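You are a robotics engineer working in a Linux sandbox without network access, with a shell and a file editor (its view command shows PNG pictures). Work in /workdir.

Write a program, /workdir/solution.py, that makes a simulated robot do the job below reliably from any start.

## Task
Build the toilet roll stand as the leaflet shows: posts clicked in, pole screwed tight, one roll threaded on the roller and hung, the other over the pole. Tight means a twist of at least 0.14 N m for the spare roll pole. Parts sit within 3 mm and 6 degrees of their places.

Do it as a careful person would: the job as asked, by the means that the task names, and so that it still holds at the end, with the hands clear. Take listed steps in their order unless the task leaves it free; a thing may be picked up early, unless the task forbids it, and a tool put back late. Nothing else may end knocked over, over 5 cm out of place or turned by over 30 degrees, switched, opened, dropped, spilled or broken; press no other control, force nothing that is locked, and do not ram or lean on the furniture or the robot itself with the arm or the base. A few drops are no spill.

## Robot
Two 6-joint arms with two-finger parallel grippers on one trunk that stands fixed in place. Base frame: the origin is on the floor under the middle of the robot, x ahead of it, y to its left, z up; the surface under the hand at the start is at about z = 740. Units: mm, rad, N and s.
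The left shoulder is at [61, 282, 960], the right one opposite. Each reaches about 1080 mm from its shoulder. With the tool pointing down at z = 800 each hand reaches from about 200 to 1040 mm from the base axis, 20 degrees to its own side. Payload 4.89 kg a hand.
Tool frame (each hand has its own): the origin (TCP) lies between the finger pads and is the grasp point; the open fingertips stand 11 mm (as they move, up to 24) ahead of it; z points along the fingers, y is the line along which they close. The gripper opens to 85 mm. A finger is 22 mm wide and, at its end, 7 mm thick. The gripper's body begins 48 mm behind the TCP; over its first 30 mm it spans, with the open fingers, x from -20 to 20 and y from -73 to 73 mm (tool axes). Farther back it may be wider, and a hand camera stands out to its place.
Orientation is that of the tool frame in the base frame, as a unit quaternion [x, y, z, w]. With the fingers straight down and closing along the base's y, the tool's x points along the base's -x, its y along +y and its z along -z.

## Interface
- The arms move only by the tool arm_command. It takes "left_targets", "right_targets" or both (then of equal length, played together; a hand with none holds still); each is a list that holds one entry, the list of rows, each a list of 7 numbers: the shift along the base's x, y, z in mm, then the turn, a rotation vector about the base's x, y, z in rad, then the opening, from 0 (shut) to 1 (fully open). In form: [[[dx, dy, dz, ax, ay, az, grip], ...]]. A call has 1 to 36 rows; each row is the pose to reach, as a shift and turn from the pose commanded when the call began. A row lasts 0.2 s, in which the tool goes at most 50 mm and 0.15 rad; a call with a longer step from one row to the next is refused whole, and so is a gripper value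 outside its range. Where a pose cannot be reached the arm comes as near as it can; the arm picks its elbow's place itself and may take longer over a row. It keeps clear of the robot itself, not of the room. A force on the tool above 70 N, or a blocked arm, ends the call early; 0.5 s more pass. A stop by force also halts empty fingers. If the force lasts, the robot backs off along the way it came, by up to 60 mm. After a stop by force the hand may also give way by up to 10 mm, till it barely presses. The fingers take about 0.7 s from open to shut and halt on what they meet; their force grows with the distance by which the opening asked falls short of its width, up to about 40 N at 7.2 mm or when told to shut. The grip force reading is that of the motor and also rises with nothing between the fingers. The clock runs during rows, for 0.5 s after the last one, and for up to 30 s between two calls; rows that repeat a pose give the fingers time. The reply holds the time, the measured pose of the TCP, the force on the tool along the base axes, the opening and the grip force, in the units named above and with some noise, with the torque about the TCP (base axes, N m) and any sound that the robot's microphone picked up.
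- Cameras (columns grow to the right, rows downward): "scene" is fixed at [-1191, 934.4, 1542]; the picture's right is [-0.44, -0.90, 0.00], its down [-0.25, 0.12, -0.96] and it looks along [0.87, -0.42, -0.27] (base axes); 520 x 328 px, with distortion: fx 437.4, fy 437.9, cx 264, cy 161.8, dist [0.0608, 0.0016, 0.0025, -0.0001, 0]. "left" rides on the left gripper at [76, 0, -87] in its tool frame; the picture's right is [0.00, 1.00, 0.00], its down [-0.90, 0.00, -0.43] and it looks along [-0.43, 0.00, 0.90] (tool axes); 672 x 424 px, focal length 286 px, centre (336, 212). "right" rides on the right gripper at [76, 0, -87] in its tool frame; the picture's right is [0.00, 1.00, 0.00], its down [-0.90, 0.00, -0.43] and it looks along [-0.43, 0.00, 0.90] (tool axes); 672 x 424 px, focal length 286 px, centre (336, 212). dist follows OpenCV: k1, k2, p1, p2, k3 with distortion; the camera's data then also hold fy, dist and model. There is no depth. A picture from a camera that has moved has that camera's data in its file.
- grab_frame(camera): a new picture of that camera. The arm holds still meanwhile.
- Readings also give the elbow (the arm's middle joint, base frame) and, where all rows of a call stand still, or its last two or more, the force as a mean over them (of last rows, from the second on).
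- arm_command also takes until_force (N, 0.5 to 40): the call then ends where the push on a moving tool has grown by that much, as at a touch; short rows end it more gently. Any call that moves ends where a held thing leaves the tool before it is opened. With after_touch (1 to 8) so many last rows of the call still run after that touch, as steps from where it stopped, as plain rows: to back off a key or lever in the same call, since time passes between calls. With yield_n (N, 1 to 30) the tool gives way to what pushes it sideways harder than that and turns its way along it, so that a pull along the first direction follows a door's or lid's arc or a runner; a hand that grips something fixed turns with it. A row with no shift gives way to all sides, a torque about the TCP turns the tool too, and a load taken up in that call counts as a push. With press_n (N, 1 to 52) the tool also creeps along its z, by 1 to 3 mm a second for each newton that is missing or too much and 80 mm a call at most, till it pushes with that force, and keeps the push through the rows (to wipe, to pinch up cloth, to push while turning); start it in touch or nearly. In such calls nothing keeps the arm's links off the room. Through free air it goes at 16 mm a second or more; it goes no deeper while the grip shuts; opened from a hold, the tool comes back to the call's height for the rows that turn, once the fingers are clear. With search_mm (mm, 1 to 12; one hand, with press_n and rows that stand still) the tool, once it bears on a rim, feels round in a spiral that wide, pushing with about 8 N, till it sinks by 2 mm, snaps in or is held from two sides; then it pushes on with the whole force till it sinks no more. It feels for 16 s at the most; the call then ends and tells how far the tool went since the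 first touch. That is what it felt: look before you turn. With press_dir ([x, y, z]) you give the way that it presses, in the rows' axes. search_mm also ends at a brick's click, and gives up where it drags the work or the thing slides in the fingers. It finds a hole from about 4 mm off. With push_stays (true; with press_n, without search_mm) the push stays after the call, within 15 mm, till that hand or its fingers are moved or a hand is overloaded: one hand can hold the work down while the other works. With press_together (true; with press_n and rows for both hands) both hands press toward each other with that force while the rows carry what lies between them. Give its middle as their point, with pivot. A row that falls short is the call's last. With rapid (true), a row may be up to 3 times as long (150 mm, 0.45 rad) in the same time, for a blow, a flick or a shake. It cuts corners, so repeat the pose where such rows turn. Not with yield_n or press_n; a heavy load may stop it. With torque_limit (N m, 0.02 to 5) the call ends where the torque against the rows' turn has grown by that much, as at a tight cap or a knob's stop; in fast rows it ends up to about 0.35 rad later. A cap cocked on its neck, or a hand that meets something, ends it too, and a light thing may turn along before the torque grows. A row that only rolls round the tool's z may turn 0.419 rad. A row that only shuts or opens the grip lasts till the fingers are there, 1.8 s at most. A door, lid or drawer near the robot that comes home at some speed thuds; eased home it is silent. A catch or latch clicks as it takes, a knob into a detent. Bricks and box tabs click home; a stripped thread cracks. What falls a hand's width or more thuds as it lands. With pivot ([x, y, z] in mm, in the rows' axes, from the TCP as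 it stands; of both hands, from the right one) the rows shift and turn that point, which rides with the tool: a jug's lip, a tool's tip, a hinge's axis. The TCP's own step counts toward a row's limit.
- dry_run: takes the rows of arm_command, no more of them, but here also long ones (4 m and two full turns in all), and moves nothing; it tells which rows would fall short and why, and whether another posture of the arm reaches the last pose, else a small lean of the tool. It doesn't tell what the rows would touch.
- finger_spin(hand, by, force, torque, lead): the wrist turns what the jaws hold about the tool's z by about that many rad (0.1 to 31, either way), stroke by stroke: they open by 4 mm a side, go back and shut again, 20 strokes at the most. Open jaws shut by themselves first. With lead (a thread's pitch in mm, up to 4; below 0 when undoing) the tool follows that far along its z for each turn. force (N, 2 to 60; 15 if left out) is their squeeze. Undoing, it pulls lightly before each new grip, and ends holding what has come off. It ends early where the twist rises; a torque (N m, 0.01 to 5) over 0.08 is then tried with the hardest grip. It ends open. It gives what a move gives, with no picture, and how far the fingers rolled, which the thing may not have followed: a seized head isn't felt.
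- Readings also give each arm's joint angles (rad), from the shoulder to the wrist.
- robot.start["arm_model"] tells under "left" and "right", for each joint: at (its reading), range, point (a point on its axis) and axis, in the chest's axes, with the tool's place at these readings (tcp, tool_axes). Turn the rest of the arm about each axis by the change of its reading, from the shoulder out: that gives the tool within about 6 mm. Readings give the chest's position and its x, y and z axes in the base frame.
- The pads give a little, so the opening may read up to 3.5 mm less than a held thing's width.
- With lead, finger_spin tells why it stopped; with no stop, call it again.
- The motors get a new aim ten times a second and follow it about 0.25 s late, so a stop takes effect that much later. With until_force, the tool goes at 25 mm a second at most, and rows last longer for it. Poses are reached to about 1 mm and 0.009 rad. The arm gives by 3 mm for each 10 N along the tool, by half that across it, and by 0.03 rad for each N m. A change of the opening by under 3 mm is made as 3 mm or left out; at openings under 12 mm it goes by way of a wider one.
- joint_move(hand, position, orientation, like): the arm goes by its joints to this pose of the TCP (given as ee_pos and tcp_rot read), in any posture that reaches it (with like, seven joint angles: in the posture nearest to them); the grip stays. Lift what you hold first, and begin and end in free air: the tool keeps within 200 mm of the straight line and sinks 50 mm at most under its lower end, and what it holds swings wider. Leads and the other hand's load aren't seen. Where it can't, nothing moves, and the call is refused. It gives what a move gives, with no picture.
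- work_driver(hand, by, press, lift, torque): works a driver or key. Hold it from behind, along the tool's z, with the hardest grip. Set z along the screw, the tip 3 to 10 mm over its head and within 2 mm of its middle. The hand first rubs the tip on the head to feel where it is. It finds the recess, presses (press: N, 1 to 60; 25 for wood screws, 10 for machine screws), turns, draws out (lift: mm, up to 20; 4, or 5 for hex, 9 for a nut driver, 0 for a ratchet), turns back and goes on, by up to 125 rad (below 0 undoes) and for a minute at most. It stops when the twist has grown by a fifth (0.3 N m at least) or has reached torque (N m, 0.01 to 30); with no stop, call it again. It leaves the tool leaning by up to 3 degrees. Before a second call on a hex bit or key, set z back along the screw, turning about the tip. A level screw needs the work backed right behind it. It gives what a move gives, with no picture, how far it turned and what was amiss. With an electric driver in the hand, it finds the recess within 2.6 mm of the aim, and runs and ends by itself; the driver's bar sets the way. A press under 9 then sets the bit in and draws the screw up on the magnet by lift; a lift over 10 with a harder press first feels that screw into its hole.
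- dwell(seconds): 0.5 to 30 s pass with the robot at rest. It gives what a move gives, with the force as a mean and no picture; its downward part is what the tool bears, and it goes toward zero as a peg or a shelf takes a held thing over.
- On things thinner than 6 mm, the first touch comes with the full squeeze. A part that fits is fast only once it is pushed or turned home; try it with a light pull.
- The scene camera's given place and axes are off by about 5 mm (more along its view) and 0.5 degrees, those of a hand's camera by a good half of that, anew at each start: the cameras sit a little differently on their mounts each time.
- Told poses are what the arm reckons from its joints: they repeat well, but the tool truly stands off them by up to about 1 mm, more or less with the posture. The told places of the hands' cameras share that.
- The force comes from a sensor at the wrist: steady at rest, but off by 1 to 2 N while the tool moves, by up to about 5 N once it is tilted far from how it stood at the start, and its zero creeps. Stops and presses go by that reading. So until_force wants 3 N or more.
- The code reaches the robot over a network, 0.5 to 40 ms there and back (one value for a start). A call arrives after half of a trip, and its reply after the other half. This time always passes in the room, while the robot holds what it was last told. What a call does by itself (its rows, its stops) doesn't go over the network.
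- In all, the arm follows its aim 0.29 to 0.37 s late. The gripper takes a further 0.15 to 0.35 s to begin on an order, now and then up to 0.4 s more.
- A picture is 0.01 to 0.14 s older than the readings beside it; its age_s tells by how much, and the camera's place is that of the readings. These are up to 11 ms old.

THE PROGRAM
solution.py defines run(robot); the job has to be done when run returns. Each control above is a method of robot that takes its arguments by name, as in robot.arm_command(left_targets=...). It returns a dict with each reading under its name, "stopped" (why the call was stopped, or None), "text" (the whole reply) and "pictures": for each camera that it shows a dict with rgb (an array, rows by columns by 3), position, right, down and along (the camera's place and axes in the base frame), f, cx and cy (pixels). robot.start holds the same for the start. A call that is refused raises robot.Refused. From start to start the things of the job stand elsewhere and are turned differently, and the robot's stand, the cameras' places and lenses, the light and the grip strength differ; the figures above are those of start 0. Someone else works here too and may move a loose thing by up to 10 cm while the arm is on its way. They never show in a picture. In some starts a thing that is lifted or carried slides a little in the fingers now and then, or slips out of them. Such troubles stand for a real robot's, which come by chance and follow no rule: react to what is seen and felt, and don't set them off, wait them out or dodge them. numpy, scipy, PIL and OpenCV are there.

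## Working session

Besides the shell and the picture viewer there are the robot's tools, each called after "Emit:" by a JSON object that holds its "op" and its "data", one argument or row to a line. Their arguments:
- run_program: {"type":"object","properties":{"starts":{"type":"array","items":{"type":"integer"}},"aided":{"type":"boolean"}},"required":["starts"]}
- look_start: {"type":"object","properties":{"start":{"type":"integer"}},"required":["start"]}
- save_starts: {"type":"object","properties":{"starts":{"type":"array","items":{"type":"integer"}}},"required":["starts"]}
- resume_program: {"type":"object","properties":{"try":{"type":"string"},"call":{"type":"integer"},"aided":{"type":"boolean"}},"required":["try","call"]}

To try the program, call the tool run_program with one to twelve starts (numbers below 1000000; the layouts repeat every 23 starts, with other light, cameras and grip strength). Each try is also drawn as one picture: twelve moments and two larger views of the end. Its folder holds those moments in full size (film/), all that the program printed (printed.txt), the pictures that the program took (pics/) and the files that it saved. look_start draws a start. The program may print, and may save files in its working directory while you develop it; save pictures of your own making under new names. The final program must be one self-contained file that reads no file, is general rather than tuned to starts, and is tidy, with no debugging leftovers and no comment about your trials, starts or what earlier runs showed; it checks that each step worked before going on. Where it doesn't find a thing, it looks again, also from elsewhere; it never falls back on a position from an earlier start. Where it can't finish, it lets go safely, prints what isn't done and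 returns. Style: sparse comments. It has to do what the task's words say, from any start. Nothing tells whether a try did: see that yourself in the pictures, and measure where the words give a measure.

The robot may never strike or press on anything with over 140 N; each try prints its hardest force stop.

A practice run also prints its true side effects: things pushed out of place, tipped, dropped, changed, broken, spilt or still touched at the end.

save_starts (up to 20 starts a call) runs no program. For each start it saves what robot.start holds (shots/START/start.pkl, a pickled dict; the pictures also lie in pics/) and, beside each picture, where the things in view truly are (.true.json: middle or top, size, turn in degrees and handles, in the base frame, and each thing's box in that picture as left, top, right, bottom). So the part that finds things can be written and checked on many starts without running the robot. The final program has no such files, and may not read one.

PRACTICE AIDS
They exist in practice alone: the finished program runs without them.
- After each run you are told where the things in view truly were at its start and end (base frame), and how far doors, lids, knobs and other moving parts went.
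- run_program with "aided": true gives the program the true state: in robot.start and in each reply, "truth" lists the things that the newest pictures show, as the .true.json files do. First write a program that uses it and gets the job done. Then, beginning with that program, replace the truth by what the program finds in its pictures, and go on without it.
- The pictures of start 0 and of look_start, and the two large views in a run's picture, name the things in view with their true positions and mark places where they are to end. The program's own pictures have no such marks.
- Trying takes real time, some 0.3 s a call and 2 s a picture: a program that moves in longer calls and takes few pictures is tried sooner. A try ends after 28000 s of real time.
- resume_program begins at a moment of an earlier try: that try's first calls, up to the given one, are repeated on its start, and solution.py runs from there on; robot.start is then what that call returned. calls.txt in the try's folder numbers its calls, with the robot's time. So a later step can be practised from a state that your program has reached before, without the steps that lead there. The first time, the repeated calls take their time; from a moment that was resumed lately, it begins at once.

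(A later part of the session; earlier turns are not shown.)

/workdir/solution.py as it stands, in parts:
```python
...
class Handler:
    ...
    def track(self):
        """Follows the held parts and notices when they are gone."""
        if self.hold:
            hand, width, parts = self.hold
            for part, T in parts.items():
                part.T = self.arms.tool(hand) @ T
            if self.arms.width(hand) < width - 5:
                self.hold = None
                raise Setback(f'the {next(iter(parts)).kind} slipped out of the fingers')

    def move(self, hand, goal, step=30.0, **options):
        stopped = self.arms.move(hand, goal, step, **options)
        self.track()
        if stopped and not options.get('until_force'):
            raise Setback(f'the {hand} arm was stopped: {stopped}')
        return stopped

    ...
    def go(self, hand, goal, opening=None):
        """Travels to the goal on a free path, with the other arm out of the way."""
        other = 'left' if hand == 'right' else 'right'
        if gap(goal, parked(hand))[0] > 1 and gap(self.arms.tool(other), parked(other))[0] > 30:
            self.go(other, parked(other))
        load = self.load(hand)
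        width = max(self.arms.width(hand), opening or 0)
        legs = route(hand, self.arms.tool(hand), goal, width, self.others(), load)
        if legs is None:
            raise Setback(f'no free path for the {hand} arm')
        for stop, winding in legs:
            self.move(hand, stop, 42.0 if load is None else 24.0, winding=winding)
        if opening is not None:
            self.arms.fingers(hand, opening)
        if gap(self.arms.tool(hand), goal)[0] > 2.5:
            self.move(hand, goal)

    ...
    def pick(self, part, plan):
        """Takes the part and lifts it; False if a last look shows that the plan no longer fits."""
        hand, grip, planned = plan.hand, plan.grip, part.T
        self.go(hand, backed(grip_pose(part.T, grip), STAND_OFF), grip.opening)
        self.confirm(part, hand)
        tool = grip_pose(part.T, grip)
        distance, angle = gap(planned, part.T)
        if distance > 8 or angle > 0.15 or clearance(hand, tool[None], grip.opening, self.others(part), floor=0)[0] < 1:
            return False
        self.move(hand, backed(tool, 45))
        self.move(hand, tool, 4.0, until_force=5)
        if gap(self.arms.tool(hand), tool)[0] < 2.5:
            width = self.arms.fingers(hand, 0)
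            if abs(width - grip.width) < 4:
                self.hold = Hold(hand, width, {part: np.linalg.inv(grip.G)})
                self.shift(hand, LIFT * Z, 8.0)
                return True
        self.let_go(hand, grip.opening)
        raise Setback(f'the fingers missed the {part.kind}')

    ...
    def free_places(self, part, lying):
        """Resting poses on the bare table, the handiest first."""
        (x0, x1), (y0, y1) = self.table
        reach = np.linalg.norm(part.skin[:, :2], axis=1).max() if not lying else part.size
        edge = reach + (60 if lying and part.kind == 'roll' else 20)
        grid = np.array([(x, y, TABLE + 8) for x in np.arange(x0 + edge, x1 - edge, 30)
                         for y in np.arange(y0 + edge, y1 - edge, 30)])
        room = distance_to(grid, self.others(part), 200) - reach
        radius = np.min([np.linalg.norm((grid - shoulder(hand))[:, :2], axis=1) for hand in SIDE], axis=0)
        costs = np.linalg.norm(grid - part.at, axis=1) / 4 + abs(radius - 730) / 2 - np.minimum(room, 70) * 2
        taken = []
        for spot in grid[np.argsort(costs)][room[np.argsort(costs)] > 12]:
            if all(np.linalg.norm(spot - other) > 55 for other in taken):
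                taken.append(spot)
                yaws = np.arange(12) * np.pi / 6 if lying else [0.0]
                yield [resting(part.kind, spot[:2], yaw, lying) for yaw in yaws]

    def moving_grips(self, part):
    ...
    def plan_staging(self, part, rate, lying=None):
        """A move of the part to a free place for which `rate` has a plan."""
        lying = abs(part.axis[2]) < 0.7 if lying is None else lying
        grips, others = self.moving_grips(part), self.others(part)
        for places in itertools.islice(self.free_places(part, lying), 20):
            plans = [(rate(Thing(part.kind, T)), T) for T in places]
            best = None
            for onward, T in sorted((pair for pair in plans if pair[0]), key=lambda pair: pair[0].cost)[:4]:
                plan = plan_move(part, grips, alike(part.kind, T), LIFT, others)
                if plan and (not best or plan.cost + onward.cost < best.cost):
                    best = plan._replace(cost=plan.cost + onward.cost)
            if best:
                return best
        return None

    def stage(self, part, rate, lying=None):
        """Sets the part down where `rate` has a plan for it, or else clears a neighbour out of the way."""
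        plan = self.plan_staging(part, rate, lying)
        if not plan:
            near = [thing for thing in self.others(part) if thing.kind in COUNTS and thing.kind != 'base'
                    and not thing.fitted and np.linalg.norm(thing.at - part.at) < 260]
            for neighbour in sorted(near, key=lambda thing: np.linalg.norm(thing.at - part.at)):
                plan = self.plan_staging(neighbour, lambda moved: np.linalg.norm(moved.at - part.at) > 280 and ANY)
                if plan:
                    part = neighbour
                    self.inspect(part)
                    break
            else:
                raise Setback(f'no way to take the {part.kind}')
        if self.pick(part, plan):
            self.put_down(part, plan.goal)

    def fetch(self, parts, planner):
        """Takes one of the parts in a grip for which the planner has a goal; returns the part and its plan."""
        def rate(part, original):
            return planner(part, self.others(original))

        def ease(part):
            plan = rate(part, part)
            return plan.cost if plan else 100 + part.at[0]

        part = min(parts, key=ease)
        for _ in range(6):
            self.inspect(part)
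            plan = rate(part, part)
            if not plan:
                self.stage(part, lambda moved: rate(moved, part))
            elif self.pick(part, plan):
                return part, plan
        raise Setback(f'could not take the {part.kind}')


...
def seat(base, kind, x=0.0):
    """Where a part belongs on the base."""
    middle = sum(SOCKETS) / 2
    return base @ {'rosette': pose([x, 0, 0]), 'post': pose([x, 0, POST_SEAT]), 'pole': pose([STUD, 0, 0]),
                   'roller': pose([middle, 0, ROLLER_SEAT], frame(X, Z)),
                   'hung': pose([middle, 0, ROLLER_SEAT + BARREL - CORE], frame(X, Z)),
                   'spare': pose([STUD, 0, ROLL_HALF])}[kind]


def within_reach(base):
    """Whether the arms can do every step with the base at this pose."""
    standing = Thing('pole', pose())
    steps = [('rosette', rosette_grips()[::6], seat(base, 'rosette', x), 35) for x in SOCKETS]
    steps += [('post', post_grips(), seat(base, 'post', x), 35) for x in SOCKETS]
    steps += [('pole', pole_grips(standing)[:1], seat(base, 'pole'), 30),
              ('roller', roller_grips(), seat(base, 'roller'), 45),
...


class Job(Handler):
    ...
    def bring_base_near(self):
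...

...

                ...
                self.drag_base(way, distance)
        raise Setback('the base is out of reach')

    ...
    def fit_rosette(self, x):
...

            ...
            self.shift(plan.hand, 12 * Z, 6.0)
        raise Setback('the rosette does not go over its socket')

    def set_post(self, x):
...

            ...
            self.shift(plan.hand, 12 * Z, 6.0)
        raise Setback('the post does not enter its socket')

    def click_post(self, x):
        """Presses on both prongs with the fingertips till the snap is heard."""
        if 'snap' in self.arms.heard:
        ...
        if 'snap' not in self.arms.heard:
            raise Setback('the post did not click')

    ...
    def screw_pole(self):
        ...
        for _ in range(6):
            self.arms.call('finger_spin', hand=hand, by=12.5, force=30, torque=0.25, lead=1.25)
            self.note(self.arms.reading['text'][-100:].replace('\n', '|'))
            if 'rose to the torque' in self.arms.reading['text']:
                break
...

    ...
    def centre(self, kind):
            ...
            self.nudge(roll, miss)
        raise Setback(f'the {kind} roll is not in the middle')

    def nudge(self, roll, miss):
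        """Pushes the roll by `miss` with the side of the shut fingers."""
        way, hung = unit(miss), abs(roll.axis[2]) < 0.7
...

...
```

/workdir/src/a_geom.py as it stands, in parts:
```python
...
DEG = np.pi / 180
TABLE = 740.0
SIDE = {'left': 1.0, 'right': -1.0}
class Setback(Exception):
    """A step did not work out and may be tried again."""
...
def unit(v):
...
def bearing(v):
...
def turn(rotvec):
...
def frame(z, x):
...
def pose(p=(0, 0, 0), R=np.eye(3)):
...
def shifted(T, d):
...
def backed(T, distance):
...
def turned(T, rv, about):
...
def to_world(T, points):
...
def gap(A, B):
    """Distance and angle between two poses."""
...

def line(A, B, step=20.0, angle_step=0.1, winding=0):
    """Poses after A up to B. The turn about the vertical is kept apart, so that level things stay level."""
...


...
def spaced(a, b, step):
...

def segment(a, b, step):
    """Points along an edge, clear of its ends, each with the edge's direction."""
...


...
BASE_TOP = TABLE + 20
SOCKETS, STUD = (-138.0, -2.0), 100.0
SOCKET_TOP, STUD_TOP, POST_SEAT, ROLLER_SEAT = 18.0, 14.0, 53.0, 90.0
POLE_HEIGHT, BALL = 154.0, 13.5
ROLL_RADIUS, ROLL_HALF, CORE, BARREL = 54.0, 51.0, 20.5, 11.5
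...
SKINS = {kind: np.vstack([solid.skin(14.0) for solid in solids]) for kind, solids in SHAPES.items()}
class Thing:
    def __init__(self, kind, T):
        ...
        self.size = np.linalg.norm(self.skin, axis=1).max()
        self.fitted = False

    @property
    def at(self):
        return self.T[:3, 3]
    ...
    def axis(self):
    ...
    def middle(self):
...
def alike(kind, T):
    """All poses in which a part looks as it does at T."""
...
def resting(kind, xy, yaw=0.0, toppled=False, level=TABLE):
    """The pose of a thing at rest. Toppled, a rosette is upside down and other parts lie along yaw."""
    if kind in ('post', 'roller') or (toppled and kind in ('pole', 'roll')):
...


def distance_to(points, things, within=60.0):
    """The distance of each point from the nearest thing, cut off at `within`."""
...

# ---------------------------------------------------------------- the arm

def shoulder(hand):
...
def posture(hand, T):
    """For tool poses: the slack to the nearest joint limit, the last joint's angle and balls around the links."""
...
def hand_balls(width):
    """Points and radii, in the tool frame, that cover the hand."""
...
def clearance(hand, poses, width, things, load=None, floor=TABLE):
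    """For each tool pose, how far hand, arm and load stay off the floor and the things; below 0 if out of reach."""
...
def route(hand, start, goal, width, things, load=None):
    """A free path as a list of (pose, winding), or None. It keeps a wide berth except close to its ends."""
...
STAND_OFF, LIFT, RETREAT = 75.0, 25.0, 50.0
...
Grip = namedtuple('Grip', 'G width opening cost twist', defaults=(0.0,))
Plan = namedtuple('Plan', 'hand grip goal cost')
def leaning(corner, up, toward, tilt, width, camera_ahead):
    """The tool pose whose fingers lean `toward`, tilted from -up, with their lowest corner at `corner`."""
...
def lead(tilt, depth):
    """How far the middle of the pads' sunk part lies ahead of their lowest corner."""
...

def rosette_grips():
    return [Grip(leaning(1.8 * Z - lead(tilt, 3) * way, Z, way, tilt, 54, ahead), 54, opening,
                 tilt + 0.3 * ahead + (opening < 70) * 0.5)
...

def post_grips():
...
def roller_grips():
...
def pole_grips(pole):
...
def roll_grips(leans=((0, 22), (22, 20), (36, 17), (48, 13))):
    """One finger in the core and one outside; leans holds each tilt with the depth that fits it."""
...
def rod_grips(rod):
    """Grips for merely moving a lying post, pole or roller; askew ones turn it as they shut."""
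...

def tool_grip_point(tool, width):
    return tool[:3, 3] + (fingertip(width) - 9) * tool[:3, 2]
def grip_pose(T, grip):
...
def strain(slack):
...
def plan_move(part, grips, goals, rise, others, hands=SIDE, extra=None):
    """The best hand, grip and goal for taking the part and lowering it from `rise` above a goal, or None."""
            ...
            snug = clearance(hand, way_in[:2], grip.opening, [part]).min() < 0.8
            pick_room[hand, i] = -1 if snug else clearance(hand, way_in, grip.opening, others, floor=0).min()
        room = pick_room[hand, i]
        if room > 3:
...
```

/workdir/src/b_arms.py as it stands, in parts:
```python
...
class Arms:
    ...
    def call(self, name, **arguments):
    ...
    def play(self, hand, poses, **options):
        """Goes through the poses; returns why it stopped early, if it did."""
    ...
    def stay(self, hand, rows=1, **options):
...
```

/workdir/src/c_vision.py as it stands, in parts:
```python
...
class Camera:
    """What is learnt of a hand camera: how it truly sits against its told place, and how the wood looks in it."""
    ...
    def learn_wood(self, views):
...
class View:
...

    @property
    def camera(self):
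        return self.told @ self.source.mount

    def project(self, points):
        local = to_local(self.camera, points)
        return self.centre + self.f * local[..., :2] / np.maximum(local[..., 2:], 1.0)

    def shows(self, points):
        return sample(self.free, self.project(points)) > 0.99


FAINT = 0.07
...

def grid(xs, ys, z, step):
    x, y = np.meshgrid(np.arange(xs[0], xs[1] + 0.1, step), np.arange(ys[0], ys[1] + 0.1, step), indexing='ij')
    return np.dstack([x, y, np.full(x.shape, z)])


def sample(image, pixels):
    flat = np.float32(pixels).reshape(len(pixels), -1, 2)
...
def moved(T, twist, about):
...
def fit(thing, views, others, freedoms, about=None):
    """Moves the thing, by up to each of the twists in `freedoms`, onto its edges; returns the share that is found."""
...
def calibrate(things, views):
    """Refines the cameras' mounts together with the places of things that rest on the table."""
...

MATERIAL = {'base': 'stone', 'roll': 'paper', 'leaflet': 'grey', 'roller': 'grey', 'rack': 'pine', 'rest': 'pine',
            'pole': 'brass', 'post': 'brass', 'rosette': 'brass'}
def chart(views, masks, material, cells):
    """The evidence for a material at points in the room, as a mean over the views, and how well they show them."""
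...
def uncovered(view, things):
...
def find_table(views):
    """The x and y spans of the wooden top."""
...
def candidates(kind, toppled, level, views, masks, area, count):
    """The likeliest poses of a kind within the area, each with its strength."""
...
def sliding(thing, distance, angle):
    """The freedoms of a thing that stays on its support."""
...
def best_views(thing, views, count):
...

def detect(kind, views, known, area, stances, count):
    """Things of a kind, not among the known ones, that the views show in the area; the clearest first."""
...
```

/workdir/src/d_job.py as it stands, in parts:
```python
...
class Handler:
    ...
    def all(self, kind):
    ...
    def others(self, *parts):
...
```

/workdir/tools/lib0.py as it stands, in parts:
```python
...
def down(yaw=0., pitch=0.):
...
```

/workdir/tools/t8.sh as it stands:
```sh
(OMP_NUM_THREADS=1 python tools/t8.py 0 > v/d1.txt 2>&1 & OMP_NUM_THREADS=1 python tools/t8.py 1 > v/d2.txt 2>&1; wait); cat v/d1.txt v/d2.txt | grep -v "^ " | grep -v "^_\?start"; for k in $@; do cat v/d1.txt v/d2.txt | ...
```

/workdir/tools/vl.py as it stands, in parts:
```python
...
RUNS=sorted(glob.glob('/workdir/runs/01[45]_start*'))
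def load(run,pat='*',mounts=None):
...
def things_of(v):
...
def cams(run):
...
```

```bash
cd /workdir && for r in runs/01[45]*; do echo -n "${r: -7}: "; grep -h -A6 "PICK pole" $r/log.txt | grep -v "lowered" | cut -c8-110 | sed 's/released pole//; s/model.*//; s/hover pole//; s/PICK pole//' | grep -v fingers | tr '\n' '|' | cut -c1-230; echo; done; grep -h "lowered rosette" runs/01[45]*/log.txt | awk '{printf "%s ",$4}'; echo; grep -h "lowered post" runs/01[45]*/log.txt | awk '{printf "%s ",$4}'; echo; grep -h "lowered roller" runs/01[45]*/log.txt | awk '{printf "%s ",$4}'; echo;  grep -h " touch" runs/01[45]*/log.txt | cut -c8- | tr '\n' ' '; grep -h "miss" runs/01[45]*/log.txt | cut -c8- | tr '\n' ' '
```

```text
start10: 
_start2: 
_start3: 
_start9: 
start23: 
start27:  [880. 260. 760.] left tilt 32/32 tw 0 -> [ 790. -100.  760.]|   width 23.9 for 22.0| off [-0.1 -0.2 -0.1] yaw 180.0 tilt 0|pole at 5.000620898172315|    ([790.0, -100.0, 842.0], 180.0, 0) |

start28:  [880. 260. 760.] left tilt 0/0 tw 0 -> [700.9  19.6 760. ]|   width 26.5 for 27.0|   in hand pole slid [ 0.9 -2.   0.7] yaw 126.0 tilt 2 w 26.5| off [-0.2  2.2 -0.7] yaw 126.0 tilt 2|pole at 4.891709727484567|

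start29: 
start30:  [880. 160. 760.] left tilt 32/32 tw 0 -> [865. -63. 760.]|   width 24.0 for 22.0| off [0.7 0.3 2.1] yaw -90.0 tilt 0|pole at 5.337922868691294|    ([865.0, -63.0, 842.0], -90.0, 0) |

start31: 
start35:  [880. 260. 760.] left tilt 45/45 tw 0 -> [ 894.  -146.9  760. ]|   width 24.0 for 22.0| off [-0.4  0.2 -0.4] yaw -143.0 tilt 1|pole at 5.2810546141965915|    ([894.0, -147.0, 842.0], -143.0, 0) |

start37:  [980. 160. 760.] left tilt 45/45 tw 0 -> [ 897. -214.  760.]|   width 24.1 for 22.0| off [-0.3  0.9  0.2] yaw -135.0 tilt 1|pole at 4.889504643529449|    ([896.0, -214.0, 842.0], -135.0, 0) |

start38:  [880. 160. 760.] left tilt 32/32 tw 0 -> [845.  -24.3 760. ]|   width 24.0 for 22.0| off [ 0.9 -0.5  0.7] yaw -89.0 tilt 0|pole at 4.700057336813984|    ([845.0, -24.0, 842.0], -89.0, 0) |

start40:  [880. 260. 760.] left tilt 0/0 tw 0 -> [846.8  31.8 760. ]|   width 26.4 for 27.0| off [-0.  -0.6  0.2] yaw -78.0 tilt 0|pole at 4.900153870441045|

start44:  [880. 110. 760.] left tilt 32/32 tw 0 -> [693.5  43.5 740. ]|   width 24.0 for 22.0|    ([694.0, 43.0, 817.0], -90.0, 0) |PICK post [982.   92.  751.3] left tilt 25/25 tw 0 -> [732.5 172.5 751.3]|   width 16.0 for 16.0|| [694.  4

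start45:  [880. 260. 760.] left tilt 0/0 tw 0 -> [760.5 -53.9 760. ]|   width 26.4 for 27.0| off [-0.4 -0.8 -0.4] yaw 172.0 tilt 0|pole at 5.602127627670711|

0.5 0.7 0.3 0.2 0.1 0.9 0.7 0.5 0.5 0.1 0.5 0.4 0.3 0.5 0.4 0.0 0.2 0.3 0.1 0.5 -0.0 0.5 0.5 1.0 
1.3 0.9 16.7 16.6 16.7 -0.1 0.7 2.6 2.1 1.4 3.3 0.6 13.0 13.0 12.9 1.2 1.7 1.4 -0.0 1.2 -0.4 -0.2 16.2 16.8 16.9 1.2 12.5 12.3 0.8 1.0 0.1 1.3 1.2 -0.4 0.8 1.5 0.9 0.7 0.2 0.8 0.6 8.2 11.3 1.7 0.4 0.8 
0.2 0.3 3.3 0.7 0.6 0.6 0.3 0.3 0.4 
touch [ 0.4 -0.4  0.3] touch [1.1 0.  0.6] touch [-0.3 -0.1  0.6] touch [ 0.5 -0.2  1.4] touch [ 0.1 -0.   1. ] touch [ 0.2 -0.1  1. ] touch [ 0.9 -0.5  0.5] touch [-0.2  0.4  0.3] touch [0.8 0.  1.4] touch [0.8 0.2 1.3] touch [-0.1  0.4  1. ] touch [0.7 0.3 0.2] touch [0.2 0.1 0.8] touch [ 0.9 -0.5  0.9] touch [ 0.3 -0.5  0.2] touch [-0.6  0.6  0. ] touch [ 0.5 -0.2  0.3] touch [0.  0.4 0.3] touch [-0.5  0.1  0.5] touch [-0.1 -0.1  0.4] hung miss [ 0. -9.  0.] hung miss [ 0. -0.  0.] spare miss [3. 8. 0.] spare miss [ 0. -1.  0.] hung miss [-8.2  2.4 -0. ] hung miss [ 0.6 -0.2  0. ] spare miss [ 5.9 -6.4  0. ] spare miss [ 3.9 -4.4  0. ] spare miss [-0.1 -0.4  0. ] SETBACK the fingers missed the roll hung miss [-1.2  2.9  0. ] hung miss [ 2.  -3.9 -0. ] hung miss [-7.3  6.6  0. ] hung miss [-9.8  1.   0. ] hung miss [-9.8  1.   0. ] hung miss [-9.8  1.   0. ] hung miss [-9.8  1.   0. ] hung miss [-9.3  1.1 -0. ] hung miss [-0.3  0.  -0. ] spare miss [-1.   6.1  0. ] spare miss [ 0.  -0.9  0. ] hung miss [ 0.2 -9.   0. ] hung miss [ 0. -1.  0.] spare miss [4. 5. 0.] spare miss [ 0. -1.  0.] hung miss [-8.  -0.1  0. ] hung miss [-0. -0.  0.] spare miss [3.  7.7 0. ] spare miss [-1.  -0.3  0. ] hung miss [-9.2 -1.9  0. ] hung miss [-0.4 -0.1  0. ] spare miss [-8.2  2.8  0. ] spare miss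 [ 0.8 -1.2  0. ] hung miss [2.7 8.3 0. ] hung miss [0.2 0.5 0. ] spare miss [-8.4  1.6  0. ] spare miss [ 0.6 -1.4  0. ] hung miss [-0.3 -9.1 -0. ] hung miss [-0.1 -2.  -0. ] hung miss [-0.  -1.1 -0. ] spare miss [-0.5 -2.9  0. ] spare miss [-0.5  0.1  0. ] grep: runs/014_start10/log.txt: No such file or directory
grep: runs/014_start2/log.txt: No such file or directory
grep: runs/014_start3/log.txt: No such file or directory
grep: runs/014_start9/log.txt: No such file or directory
```

```bash
cd /workdir && export OMP_NUM_THREADS=1; python tools/show.py v/a.png 0.75 3 1 "runs/015_start27/*confirm_roll.pkl@1" "runs/015_start27/*hover_roller.pkl" "runs/015_start27/*released_roller.pkl" "runs/015_start27/*hover_roll.pkl" "runs/015_start27/*released_roll.pkl@1" "runs/015_start45/*inspect_roller.pkl@0"; cat tools/show.py
```

```text
import sys, pickle, glob, cv2, numpy as np
# show.py out scale cols flip files[:l,t,r,b][@index]...
out, sc, cols, flip = sys.argv[1], float(sys.argv[2]), int(sys.argv[3]), int(sys.argv[4])
ims=[]
for a in sys.argv[5:]:
    crop=idx=None
    if '@' in a: a,idx=a.split('@')
    if ':' in a: a,c=a.split(':'); crop=list(map(int,c.split(',')))
    fs=sorted(glob.glob(a))
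    for f in (fs if idx is None else [fs[int(idx)]] if fs else []):
        im = pickle.load(open(f,'rb'))['rgb'][:,:,::-1].copy() if f.endswith('pkl') else cv2.imread(f)
        if crop: im=im[crop[1]:crop[3],crop[0]:crop[2]]
        if flip: im=im[::-1,::-1].copy()
        im=cv2.resize(im,None,fx=sc,fy=sc,interpolation=cv2.INTER_CUBIC)
        cv2.putText(im,f.split('start')[-1][:-4],(4,14),0,0.45,(0,255,255),1)
        ims.append(im)
h=max(i.shape[0] for i in ims); w=max(i.shape[1] for i in ims)
ims=[cv2.copyMakeBorder(i,0,h-i.shape[0],0,w-i.shape[1],cv2.BORDER_CONSTANT) for i in ims]
while len(ims)%cols: ims.append(np.zeros_like(ims[0]))
cv2.imwrite(out,np.vstack([np.hstack(ims[i:i+cols]) for i in range(0,len(ims),cols)]))
```

View /workdir/v/a.png

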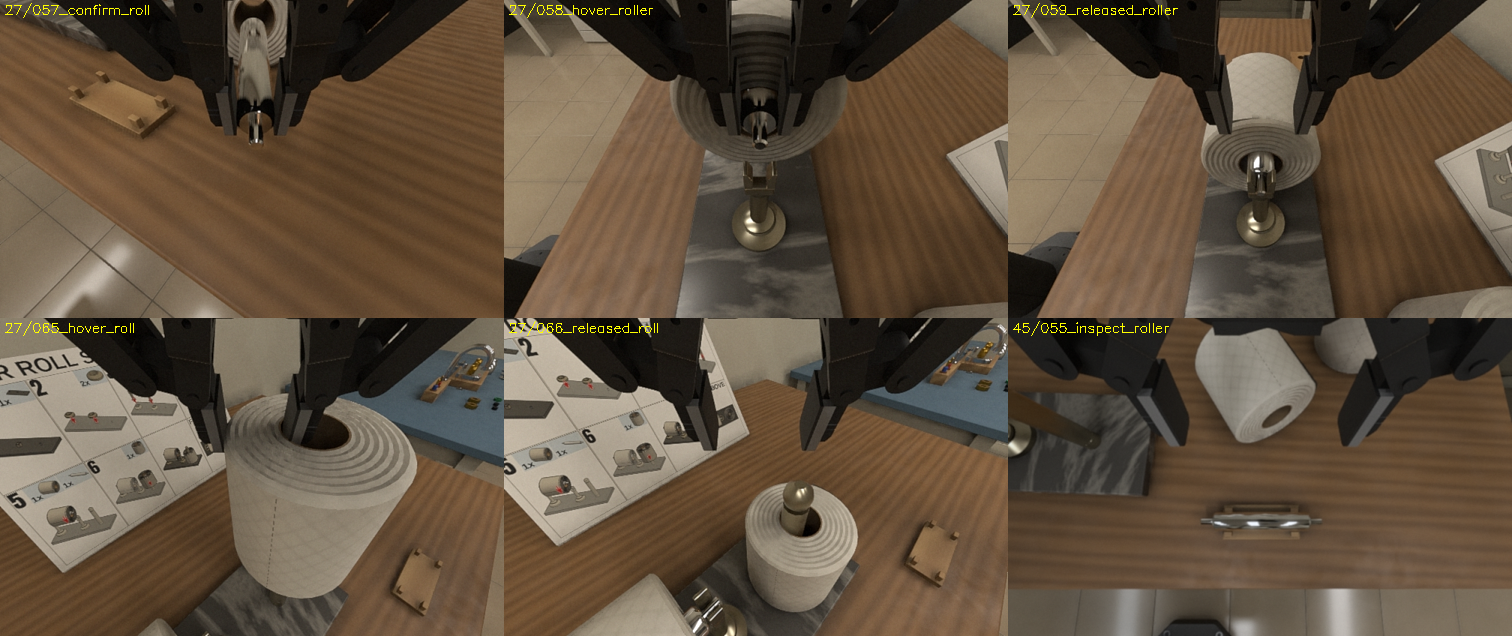

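```bash
cd /workdir && cp src/d_job.py v/d_job_old.py && python - <<'EOF'
import re
p='src/a_geom.py'; s=open(p).read()
s=s.replace("""        self.fitted = False

    @property
    def at(self):""","""        self.fitted = self.leaning = self.lost = False
        self.support = 0.0

    @property
    def at(self):""")
s=s.replace("""    @property
    def surface(self):
        return to_world(self.T, self.skin)
""","""    @property
    def toppled(self):
        return self.axis[2] < 0 if self.kind == 'rosette' else self.lying

    @property
    def yaw(self):
        return bearing(self.axis if self.lying else self.T[:3, 0])

    @property
    def surface(self):
        return to_world(self.T, self.skin)
""")
s=s.replace("""# ---------------------------------------------------------------- the arm
""","""def propped(thing, others):
    \"\"\"The thing as it comes to lie, flat or leaning, when it is put down where it is among the others.\"\"\"
    flat = Thing(thing.kind, resting(thing.kind, thing.middle[:2], thing.yaw, thing.toppled))
    if distance_to(flat.surface, others).min() > -2:
        return flat
    tips = spaced(-0.8, 0.8, 0.04)[:, None] * flat.T[:3, 1] if flat.lying else np.zeros((1, 3))
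    if thing.kind == 'rosette':
        tips = grid((-0.8, 0.8), (-0.8, 0.8), 0, 0.1).reshape(-1, 3)
    poses = np.array([turned(flat.T, tip, flat.middle) for tip in tips])
    points = to_world(poses, flat.skin)
    rises = TABLE - points[..., 2].min(1)
    for _ in range(14):
        rises -= np.minimum(distance_to(points + rises[:, None, None] * Z, others, 1).min(1), 0) * 1.1
    best = np.argmin(rises + 2 * np.linalg.norm(tips, axis=1))
    flat.T, flat.leaning = shifted(poses[best], rises[best] * Z), np.linalg.norm(tips[best]) > 0.01
    return flat


# ---------------------------------------------------------------- the arm
""")
s=s.replace("""def segment(a, b, step):""","""def grid(xs, ys, z, step):
    x, y = np.meshgrid(*[np.arange(lo, hi + step / 2, step) for lo, hi in (xs, ys)], indexing='ij')
    return np.dstack([x, y, np.full(x.shape, z)])


def segment(a, b, step):""")
s=s.replace("""            pick_room[hand, i] = -1 if snug else clearance(hand, way_in, grip.opening, others, floor=0).min()
""","""            way_in = shifted(way_in, 2.5 * Z)
            pick_room[hand, i] = -1 if snug else clearance(hand, way_in, grip.opening, others, floor=0).min()
""")
open(p,'w').write(s)

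p='src/c_vision.py'; s=open(p).read()
s=s.replace("""def grid(xs, ys, z, step):
    x, y = np.meshgrid(np.arange(xs[0], xs[1] + 0.1, step), np.arange(ys[0], ys[1] + 0.1, step), indexing='ij')
    return np.dstack([x, y, np.full(x.shape, z)])


""","")
i=s.index("def detect(")
s=s[:i]+'''def detect(kind, views, known, area, attitudes, count=3, guess=None):
    """Things of a kind, not among the known ones, that the views may show in the area; the clearest first."""
    blind = ('roll', 'leaflet', kind) + {'grey': ('base',), 'brass': ('pole', 'post', 'rosette')}.get(MATERIAL[kind], ())
    masks = [uncovered(view, [thing for thing in known if thing.kind in blind]) for view in views]
    guesses = [(0.4, guess)] if guess else []
    for toppled, level in itertools.product(attitudes, (TABLE, BASE_TOP) if kind in PARTS else (TABLE,)):
        guesses += candidates(kind, toppled, level, views, masks, area, count)
    tried, found = [], []
    for strength, rough in sorted(guesses, key=lambda pair: -pair[0]):
        for thing in [propped(rough, known)] * (kind in PARTS) + [rough] * (kind == 'pole' or rough.at[2] < BASE_TOP or kind not in PARTS):
            if all(np.linalg.norm(thing.at - T[:3, 3]) > 4 or thing.axis @ T[:3, 2] < 0.99
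                   or (kind == 'base' and thing.T[:3, 0] @ T[:3, 0] < 0) for T in tried):
                tried.append(thing.T)
                freedoms = np.eye(6) * [5, 5, 4, 0.12, 0.12, 0.12] if thing.leaning else sliding(thing, 9.0, 0.16)
                thing.support = fit(thing, best_views(thing, views, 3), known, freedoms) - 0.04 * thing.leaning
                found.append((thing.support + 0.3 * min(strength, 0.8), thing))
    return [thing for _, thing in sorted(found, key=lambda pair: -pair[0])]
'''
s=s.replace("""MATERIAL = {""","""PARTS = {'rosette': 2, 'post': 2, 'pole': 1, 'roller': 1, 'roll': 2}
MATERIAL = {""")
open(p,'w').write(s)
EOF
cat > tools/t8.py <<'EOF'
exec(open('/workdir/tools/vl.py').read())
for run in RUNS[int(sys.argv[1])::2]:
    t0=time.time()
    vs,m=load(run,'00*survey*'); cal=load(run,'0[01]*calib*',m)[0]; truth=things_of(cal[0])
    for h in SIDE: m[h].learn_wood([v for v in vs if v.hand==h])
    table=find_table(vs); known=[]; out=[f'{run[-7:]} {np.array(table).ravel()}']
    for kind in ('roll','base','leaflet','pole','rack','rest','rosette','post','roller'):
        n=PARTS.get(kind,1)
        f=detect(kind,vs+(cal if kind not in('roll','base') else []),known,table,[kind in('post','roller')],n+2); got=[]; rest=[]
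        for t in f:
            (got if len(got)<n and distance_to(t.surface,known+got).min()>-5 and all(np.linalg.norm(t.middle-g.middle)>25 for g in got) else rest).append(t)
        known+=got; e=[]
        for t in got:
            g=min([x for x in truth if x.kind==kind],key=lambda x:np.linalg.norm(x.at-t.at)); d=np.linalg.norm((g.at-t.at)); a=np.degrees(np.arccos(np.clip(g.T[:3,0 if kind=='base' else 2]@t.T[:3,0 if kind=='base' else 2],-1,1)))
            if kind=='roller': a=min(a,180-a)
            e.append(f'{t.support:.2f}'+('' if kind=='leaflet' else f' d{d:.0f} a{a:.0f}'))
        rest=[t for t in rest if kind in('post','base') or all(np.linalg.norm(t.middle-g.middle)>15 for g in got)]
        out.append(f'  {kind}: '+' '.join(e)+' | '+' '.join(f'{t.support:.2f}' for t in rest[:1]))
        if kind=='base': calibrate(known,vs+cal)
    print('\n'.join(out),f'{time.time()-t0:.0f}s',flush=True)
EOF
time bash tools/t8.sh roll: base leaflet pole rack rest rosette post roller
```

```text
Traceback (most recent call last):
TypeError: can't multiply sequence by non-int of type 'numpy.bool'
Traceback (most recent call last):
TypeError: can't multiply sequence by non-int of type 'numpy.bool'
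roll: 
base 
leaflet 
pole 
rack 
rest 
rosette 
post 
roller 
real	0m5.965s
user	0m10.188s
sys	0m0.768s
```

```bash
cd /workdir && python - <<'EOF'
p='src/c_vision.py'; s=open(p).read()
i=s.index("        for thing in [propped(rough"); j=s.index("                tried.append")
s=s[:i]+"""        for thing in (propped(rough, known), rough) if kind in PARTS else (rough,):
            if not any(close(thing.T, T, 4, 0.15) for T in tried):
"""+s[j:]
open(p,'w').write(s)
p='src/a_geom.py'; s=open(p).read()
s=s.replace('''def line(A, B,''','''def close(A, B, distance, angle):
    return np.less(gap(A, B), (distance, angle)).all()


def line(A, B,''')
open(p,'w').write(s)
EOF
time bash tools/t8.sh roll: base leaflet pole rack rest rosette post roller; grep -h roller v/d?.txt | awk '{printf "%s ",$NF}'
```

```text
roll:  .69 d3 .61 d2 | .30; .67 d2 .65 d2 | .31; .63 d4 .50 d5 | .24; .57 d2 .54 d1 | .28; .64 d5 .61 d3 | .30; .50 d1 .47 d2 | .22; .45 d5 .36 d2 | .28; .62 d1 .57 d1 | .34; .61 d5 .38 d1 | .30; .56 d5 .49 d4 | .30; .51 d1 .47 d2 | .29; .71 d2 .51 d2 | .27; .52 d5 .50 d3 | .16; .73 d1 .66 d2 | .30; .60 d2 .59 d4 | .26; .66 d4 .50 d5 | .24;
base  .43 d0 a1 | .34; .60 d3 | .51; .68 d2 | .68; .57 d4 a1 | .57; .56 d3 | .58; .48 d3 | .52; .50 d2 a1 | .40; .61 d1 | .47; .61 d3 | .49; .61 d5 | .48; .60 d1 | .50; .40 d4 a1 | .34; .55 d6 | .45; .54 d2 a1 | .49; .66 d5 | .54; .47 d5 | .39;
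leaflet  .76 | .38; .79 | .44; .78 | .43; .76 | .47; .76 | .43; .80 | .47; .74 | .36; .80 | .44; .81 | .47; .75 | .35; .77 | .41; .81 | .48; .80 | .37; .81 | .50; .83 | .49; .78 | .39;
pole  .64 d0 | .43; .61 d1 | .44; .62 d1 | .43; .63 d1 | .46; .60 d0 | .42; .67 d1 | .47; .58 d1 | .43; .64 d0 | .46; .59 d1 | .43; .69 d0 | .49; .64 d1 | .47; .65 d1 | .47; .66 d1 | .47; .67 d1 | .53; .57 d1 | .43; .64 d0 | .49;
rack  .45 d2 | .30; .46 d2 | .37; .41 d2 | .31; .54 d2 | .40; .45 d2 | .34; .52 d3 | .38; .39 d2 | .21; .60 d1 | .46; .46 d3 | .35; .60 d2 | .51; .57 d2 | .45; .51 d3 | .38; .59 d2 | .43; .59 d3 | .26; .45 d2 | .32; .56 d2 | .45;
rest  .50 d1 | .28; .55 d1 | .54; .46 d1 | .23; .57 d1 | .35; .56 d1 | .33; .50 d0 | .30; .45 d1 | .25; .55 d0 | .26; .53 d2 | .29; .55 d1 | .00; .54 d0 | .31; .50 d2 | .26; .50 d1 | .29; .53 d1 | .27; .55 d1 | .29; | .55;
rosette  .65 d2 .54 d1 | .30; .60 d1 .55 d1 | .30; .62 d2 .51 d1 | .28; .64 d2 .61 d2 | .36; .67 d1 .59 d1 | .29; .66 d1 .64 d2 | .27; .57 d1 .56 d2 | .30; .73 d1 .67 d1 | .39; .61 d2 .58 d3 | .30; .73 d1 .68 d2 | .43; .71 d2 .65 d2 | .33; .70 d1 .67 d0 | .36; .71 d1 .67 d2 | .36; .74 d2 .69 d2 | .39; .55 d3 .49 d1 | .28; .62 d0 .60 d1 | .32;
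post  .60 d0 .58 d1 a1 | .60; .60 d1 .58 d1 a1 | .56; .57 d2 .58 d2 | .57; .64 d2 .57 d1 | .64; .61 d1 a1 .52 d1 a1 | .61; .60 d1 .60 d2 a1 | .56; .57 d0 a1 .45 d1 a1 | .56; .64 d1 a1 .62 d1 a1 | .54; .57 d2 .55 d3 | .57; .68 d1 .68 d1 | .70; .66 d2 .60 d1 | .41; .65 d1 .65 d1 | .64; .64 d1 .61 d1 a1 | .35; .68 d3 .64 d3 | .61; .61 d2 .65 d2 | .59; .60 d1 .60 d1 a1 | .37;
roller  .56 d1 | .37 25s; .47 d6 a6 | .36 25s; .51 d1 a1 | .33 27s; .52 d1 | .36 24s; .64 d1 | .45 22s; .44 d1 | .28 24s; .44 d1 a1 | .34 24s; .47 d0 a1 | .34 22s; .54 d2 a1 | .38 25s; .59 d1 | .48 25s; .53 d0 | .37 26s; .41 d1 | .31 23s; .52 d3 a1 | .32 22s; .51 d1 | .33 23s; .51 d0 | .39 23s; .42 d8 | .37 23s;
25s 25s 27s 24s 22s 24s 24s 22s 25s 25s 26s 23s 22s 23s 23s 23s 
real	3m12.961s
user	6m19.132s
sys	0m1.198s
```

```bash
cd /workdir && cat > tools/t13.py <<'EOF'
exec(open('/workdir/tools/vl.py').read())
run=glob.glob(f'/workdir/runs/01[45]_start{sys.argv[1]}')[0]; m=cams(run)
vs=load(run,'00*survey*',m)[0]; cal=load(run,'0[01]*calib*',m)[0]; truth=things_of(cal[0])
table=find_table(vs); kind=sys.argv[2]
known=[t for t in truth if t.kind in('roll','base','pole')]
print([t.at for t in truth if t.kind==kind])
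masks=[uncovered(v,known) for v in vs+cal]
for s,t in candidates(kind,kind=='roller',TABLE,vs+cal,masks,table,6):
    a=t.at.copy(); y=t.yaw; print(round(s,2),a,y/DEG,round(fit(t,best_views(t,vs+cal,3),known,sliding(t,9,.16)),2),t.at,t.yaw/DEG)
cells=grid(*table,748,2); c=chart(vs+cal,masks,MATERIAL[kind],cells)[...,0]
cv2.imwrite('/workdir/v/a.png',np.uint8(np.clip(c[::-1,::-1]*150+70,0,255)))
EOF
export OMP_NUM_THREADS=1; grep -B9 "roller.*d6" v/d1.txt | head -1; python tools/t13.py 3 roller; python tools/t13.py 45 rest
```

```text
_start3 [ 570. 1325. -650.  650.]
[array([ 707., -281.,  756.])]
0.46 [ 712.  -292.   751.5] 150.0 0.52 [ 708.47 -278.91  751.5 ] 147.0879880371989
0.37 [612.  324.  751.5] 160.0 0.3 [603.29 323.01 751.5 ] 162.30272952401643
0.35 [ 734.  -304.   751.5] 150.0 0.34 [ 735.81 -300.88  751.5 ] 146.1417123203526
0.35 [ 690.  -278.   751.5] 150.0 0.39 [ 695.19 -272.05  751.5 ] 149.71754708772517
0.33 [636.  316.  751.5] 160.0 0.22 [632.98 309.72 751.5 ] 158.53361792970063
0.31 [788.  290.  751.5] 100.0 0.26 [787.09 284.39 751.5 ] 99.83288840708859
[array([ 655., -280.,  740.])]
0.36 [881. 282. 740.] 75.0 0.23 [885.82 291.1  740.  ] 86.14235318619757
0.34 [885. 354. 740.] 89.99999999999999 0.3 [887.34 355.63 740.  ] 90.51178470668235
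0.31 [885. 322. 740.] 89.99999999999999 0.23 [885.6  321.89 740.  ] 87.85688301363804
0.26 [881. 256. 740.] 75.0 0.18 [879.35 259.43 740.  ] 84.54207271634489
0.26 [885. 380. 740.] 89.99999999999999 0.25 [887.06 368.01 740.  ] 88.77221216944606
0.16 [1257.  340.  740.] 0.0 0.12 [1252.27  344.76  740.  ] 1.5029704712936627
```

View /workdir/v/a.png

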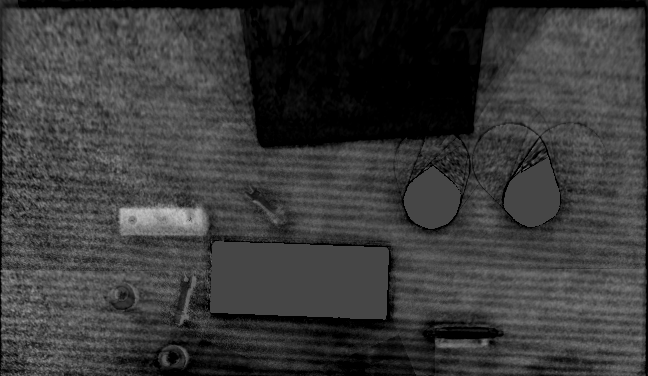

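```bash
cd /workdir && python - <<'EOF'
p='src/c_vision.py'; s=open(p).read()
i=s.index("    blind = ("); j=s.index("    guesses = [(0.4")
s=s[:i]+"""    beneath = ('rack', 'rest') + ('base',) * (kind != 'roller') if kind in PARTS else ()
    masks = [uncovered(view, [thing for thing in known if thing.kind not in beneath]) for view in views]
"""+s[j:]
open(p,'w').write(s)
EOF
cat > src/d_job.py <<'EOF'


# ---------------------------------------------------------------- moving, looking, handling

# parts: each held thing with its pose in the tool frame. origin: the tool's pose where it took them up.
Hold = namedtuple('Hold', 'hand width parts origin')
CAMERA_AT = np.array([76.0, 0.0, -87.0])
ANY = Plan(None, None, None, 0.0)


def parked(hand):
    return pose([400, 520 * SIDE[hand], 1080], frame(-Z, -X))


class Mover:
    """Moves the hands, and what they hold, among the things on the table."""

    def __init__(self, robot):
        self.arms = Arms(robot)
        self.cameras = {hand: Camera() for hand in SIDE}
        self.things, self.close_ups = [], []
        self.hold = self.table = None

    @property
    def base(self):
        return self.all('base')[0]

    def all(self, kind):
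        return [thing for thing in self.things if thing.kind == kind]

    def loose(self, kind):
        return [thing for thing in self.all(kind) if not thing.fitted]

    def others(self, *parts):
        parts += tuple(self.hold.parts) if self.hold else ()
        return [thing for thing in self.things if thing not in parts]

    def load(self, hand):
        if self.hold and self.hold.hand == hand:
            return np.vstack([to_world(T, part.skin) for part, T in self.hold.parts.items()])
        return None

    def track(self):
        """Follows the held parts and notices when they are gone."""
        if self.hold:
            hand, width, parts, _ = self.hold
            for part, T in parts.items():
                part.T = self.arms.tool(hand) @ T
            if self.arms.width(hand) < width - 5 or 'left the tool' in (self.arms.reading['stopped'] or ''):
                self.hold = None
                for part in parts:
                    part.lost = True
                raise Setback(f'the {next(iter(parts)).kind} slipped out of the fingers')

    def move(self, hand, goal, step=30.0, **options):
        stopped = self.arms.move(hand, goal, step, **options)
        self.track()
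        if stopped and not options.get('until_force'):
            raise Setback(f'the {hand} arm was {stopped}')
        return stopped

    def shift(self, hand, way, step=30.0, **options):
        return self.move(hand, shifted(self.arms.tool(hand), way), step, **options)

    def go(self, hand, goal, opening=None):
        """Travels to the goal on a free path, with the other arm out of the way."""
        other = 'left' if hand == 'right' else 'right'
        if gap(goal, parked(hand))[0] > 1 and gap(self.arms.tool(other), parked(other))[0] > 30:
            self.go(other, parked(other))
        load = self.load(hand)
        width = max(self.arms.width(hand), opening or 0)
        legs = route(hand, self.arms.tool(hand), goal, width, self.others(), load)
        if legs is None:
            raise Setback(f'no free path for the {hand} arm')
        for stop, winding in legs:
            self.move(hand, stop, 42.0 if load is None else 24.0, winding=winding)
        if opening is not None:
            self.arms.fingers(hand, opening)
        if gap(self.arms.tool(hand), goal)[0] > 2.5:
            self.move(hand, goal)


class Finder(Mover):
    """Keeps the places of the things up to date with the hands' cameras."""

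    def look(self, hand):
        self.arms.stay(hand)
        self.track()
        picture = self.arms.robot.grab_frame(camera=hand)['pictures'][hand]
        return View(picture, self.arms.tool(hand), self.arms.width(hand), self.cameras[hand])

    def look_at(self, point, distance, slant, hands=SIDE, seen=(), spin=None):
        """A view of the point from about `slant` off the vertical, with the wrist turned to about `spin`."""
        turns = np.array([leaning(0 * Z, Z, way, tilt * DEG, 85, ahead)[:3, :3]
                          for tilt in (0, 15, 30, 45) for way in around(16) for ahead in (False, True)])
        rays = turns @ unit(np.array([-0.25, 0, 0.97]))
        poses = np.array([pose(point - distance * ray - R @ CAMERA_AT, R) for R, ray in zip(turns, rays)])
        ranked = []
        for hand in hands:
            slack, spins, _ = posture(hand, poses)
            costs = strain(slack) / 4 + abs(np.arccos(-rays[:, 2]) - slant)
            costs += abs(spins) / 8 if spin is None else abs(spins - spin)
            costs += np.linalg.norm(poses[:, :3, 3] - self.arms.tool(hand)[:3, 3], axis=1) / 2000
            ranked += [(cost, hand, i) for i, cost in enumerate(costs) if np.isfinite(cost)]
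        screens = [thing for thing in self.others(*seen) if thing.kind != 'base']
        for margin, (_, hand, i) in itertools.product((25, 2, -np.inf), sorted(ranked)):
            sight = point - np.linspace(20, distance, 16)[:, None] * rays[i]
            if distance_to(sight, screens).min() > margin and clearance(hand, poses[i:i + 1], 85, self.things)[0] > 20:
                self.go(hand, poses[i], 85)
                return self.look(hand)
        if distance > 500:
            raise Setback('there is no place to look from')
        return self.look_at(point, distance + 100, slant, hands, seen, spin)

    def look_closely(self, part, spot):
        slants = (0.35, 0.8) if part.kind == 'pole' else (0.0, 0.65)
        self.close_ups = [self.look_at(spot, 200 + min(part.size, 100), slant, seen=(part,)) for slant in slants]
        return self.close_ups

    def sweep(self, again=False):
        """Views of the whole table."""
        views = []
        for hand, ys in (('left', (380, 60)), ('right', (-540, -220))):
            for x, z, tilt, y in ((640, 1060, 5, ys[0]), (830, 1040, 20, ys[0]), (830, 1040, 20, ys[1]),
                                  (640, 1060, 5, ys[1])):
                at = np.array([x, y, z]) + again * np.array([40, 130 * SIDE[hand], 20])
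                self.go(hand, pose(at, turn(-(tilt + 8 * again) * DEG * Y) @ frame(-Z, -X)), 85)
                views.append(self.look(hand))
        return views

    def collect(self, kinds, views):
        """Adds the things of these kinds to the known ones; looks again if parts are missing."""
        for kind in kinds:
            count, needed = PARTS.get(kind, 1), kind in PARTS or kind == 'base'
            for again in (False, True):
                views += self.sweep(again) if again else []
                for thing in detect(kind, views, self.things, self.table, [kind in ('post', 'roller')], count + 2):
                    if len(self.all(kind)) < count and thing.support > 0.28 and apart(thing, self.things):
                        self.things.append(thing)
                if len(self.all(kind)) == count or not needed:
                    break
            else:
                raise Setback(f'a {kind} is nowhere to be seen')

    def survey(self):
        """Finds the table and all on it, and calibrates the cameras on the large things."""
        self.things, views = [], self.sweep()
        for camera in self.cameras.values():
            camera.learn_wood([view for view in views if view.source is camera])
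        self.table = find_table(views)
        self.collect(('roll', 'base', 'leaflet', 'pole'), views)
        for hand, (spin, slant, distance) in itertools.product(
                ('right', 'left'), ((0, 0.6, 260), (1.7, 0.2, 300), (-1.7, 0.2, 300))):
            point = self.base.at + 70 * unit((shoulder(hand) - self.base.at) * [1, 1, 0])
            views.append(self.look_at(point, distance, slant, [hand], spin=spin))
        calibrate(self.all('roll') + [self.base], views)
        self.things = self.all('roll') + self.all('leaflet')
        self.collect(('base', 'pole', 'rack', 'rosette', 'post', 'roller', 'rest'), views)

    def place(self, thing, T):
        """Notes a thing's new pose; what is fitted to the base goes along with it."""
        for part in self.things:
            if part.fitted and thing.kind == 'base':
                part.T = T @ np.linalg.inv(thing.T) @ part.T
        thing.T = T

    def inspect(self, part):
        """Finds the part: where it is thought to be, near there, or anywhere on the table."""
        others, reach = self.others(part), part.size + 125
        attitudes = (False, True) if part.kind in ('rosette', 'pole', 'roll') else (part.kind != 'base',)

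        def guesses():
            yield Thing(part.kind, part.T)
            for again in (False, True):
                found = detect(part.kind, self.sweep(again), others, self.table, attitudes, 4)
                yield from [thing for i, thing in enumerate(found) if apart(thing, others + found[:i])][:3]

        for guess in guesses():
            for _ in range(3):
                spot = guess.middle
                area = [(spot[k] - reach, spot[k] + reach) for k in (0, 1)]
                guess = detect(part.kind, self.look_closely(part, spot), others, area, attitudes, 2, guess)[0]
                if guess.support < SURE[part.kind] - 0.1:
                    break
                if np.linalg.norm((guess.middle - spot)[:2]) < 35:
                    if guess.support < SURE[part.kind]:
                        break
                    self.place(part, guess.T)
                    part.leaning = guess.leaning
                    return
        raise Setback(f'a {part.kind} is nowhere to be seen')

    def refit(self, thing, views, play):
        """Whether the views show the thing within `play` of where it is thought to be; if so, refines its place."""
        twin = Thing(thing.kind, thing.T)
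        others = [other for other in self.things if other is not thing]
        found = fit(twin, views, others, sliding(twin, play, 0.1)) > SURE[thing.kind] - 0.05
        if found:
            self.place(thing, twin.T)
        return found

    def confirm(self, part, hand):
        """Whether a last look shows the part where the close look found it."""
        view, before = self.look(hand), part.T
        if not self.refit(part, [view], 5) or gap(part.T, before)[0] > 5:
            return False
        self.place(part, before)
        return self.refit(part, self.close_ups + [view], 2)


class Handler(Finder):
    """Takes parts up and sets them down."""

    def pick(self, part, plan):
        """Takes the part and lifts it; False if a last look shows that the plan no longer fits."""
        hand, grip, planned = plan.hand, plan.grip, part.T
        self.go(hand, backed(grip_pose(part.T, grip), STAND_OFF), grip.opening)
        if not self.confirm(part, hand):
            self.inspect(part)
            if np.linalg.norm(part.at - planned[:3, 3]) > 4 or abs(part.axis @ planned[:3, 2]) < 0.99:
                return False
            self.place(part, shifted(planned, part.at - planned[:3, 3]))
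            self.go(hand, backed(grip_pose(part.T, grip), STAND_OFF), grip.opening)
        tool = grip_pose(part.T, grip)
        self.move(hand, backed(tool, 45))
        self.move(hand, tool, 4.0, until_force=5)
        if gap(self.arms.tool(hand), tool)[0] < 2.5:
            width = self.arms.fingers(hand, 0)
            if abs(width - grip.width) < 4:
                self.hold, part.lost = Hold(hand, width, {part: np.linalg.inv(grip.G)}, tool), False
                self.shift(hand, LIFT * Z, 8.0)
                return True
        part.lost = True
        self.let_go(hand, grip.opening)
        raise Setback(f'the fingers missed the {part.kind}')

    def let_go(self, hand, opening=None):
        self.track()
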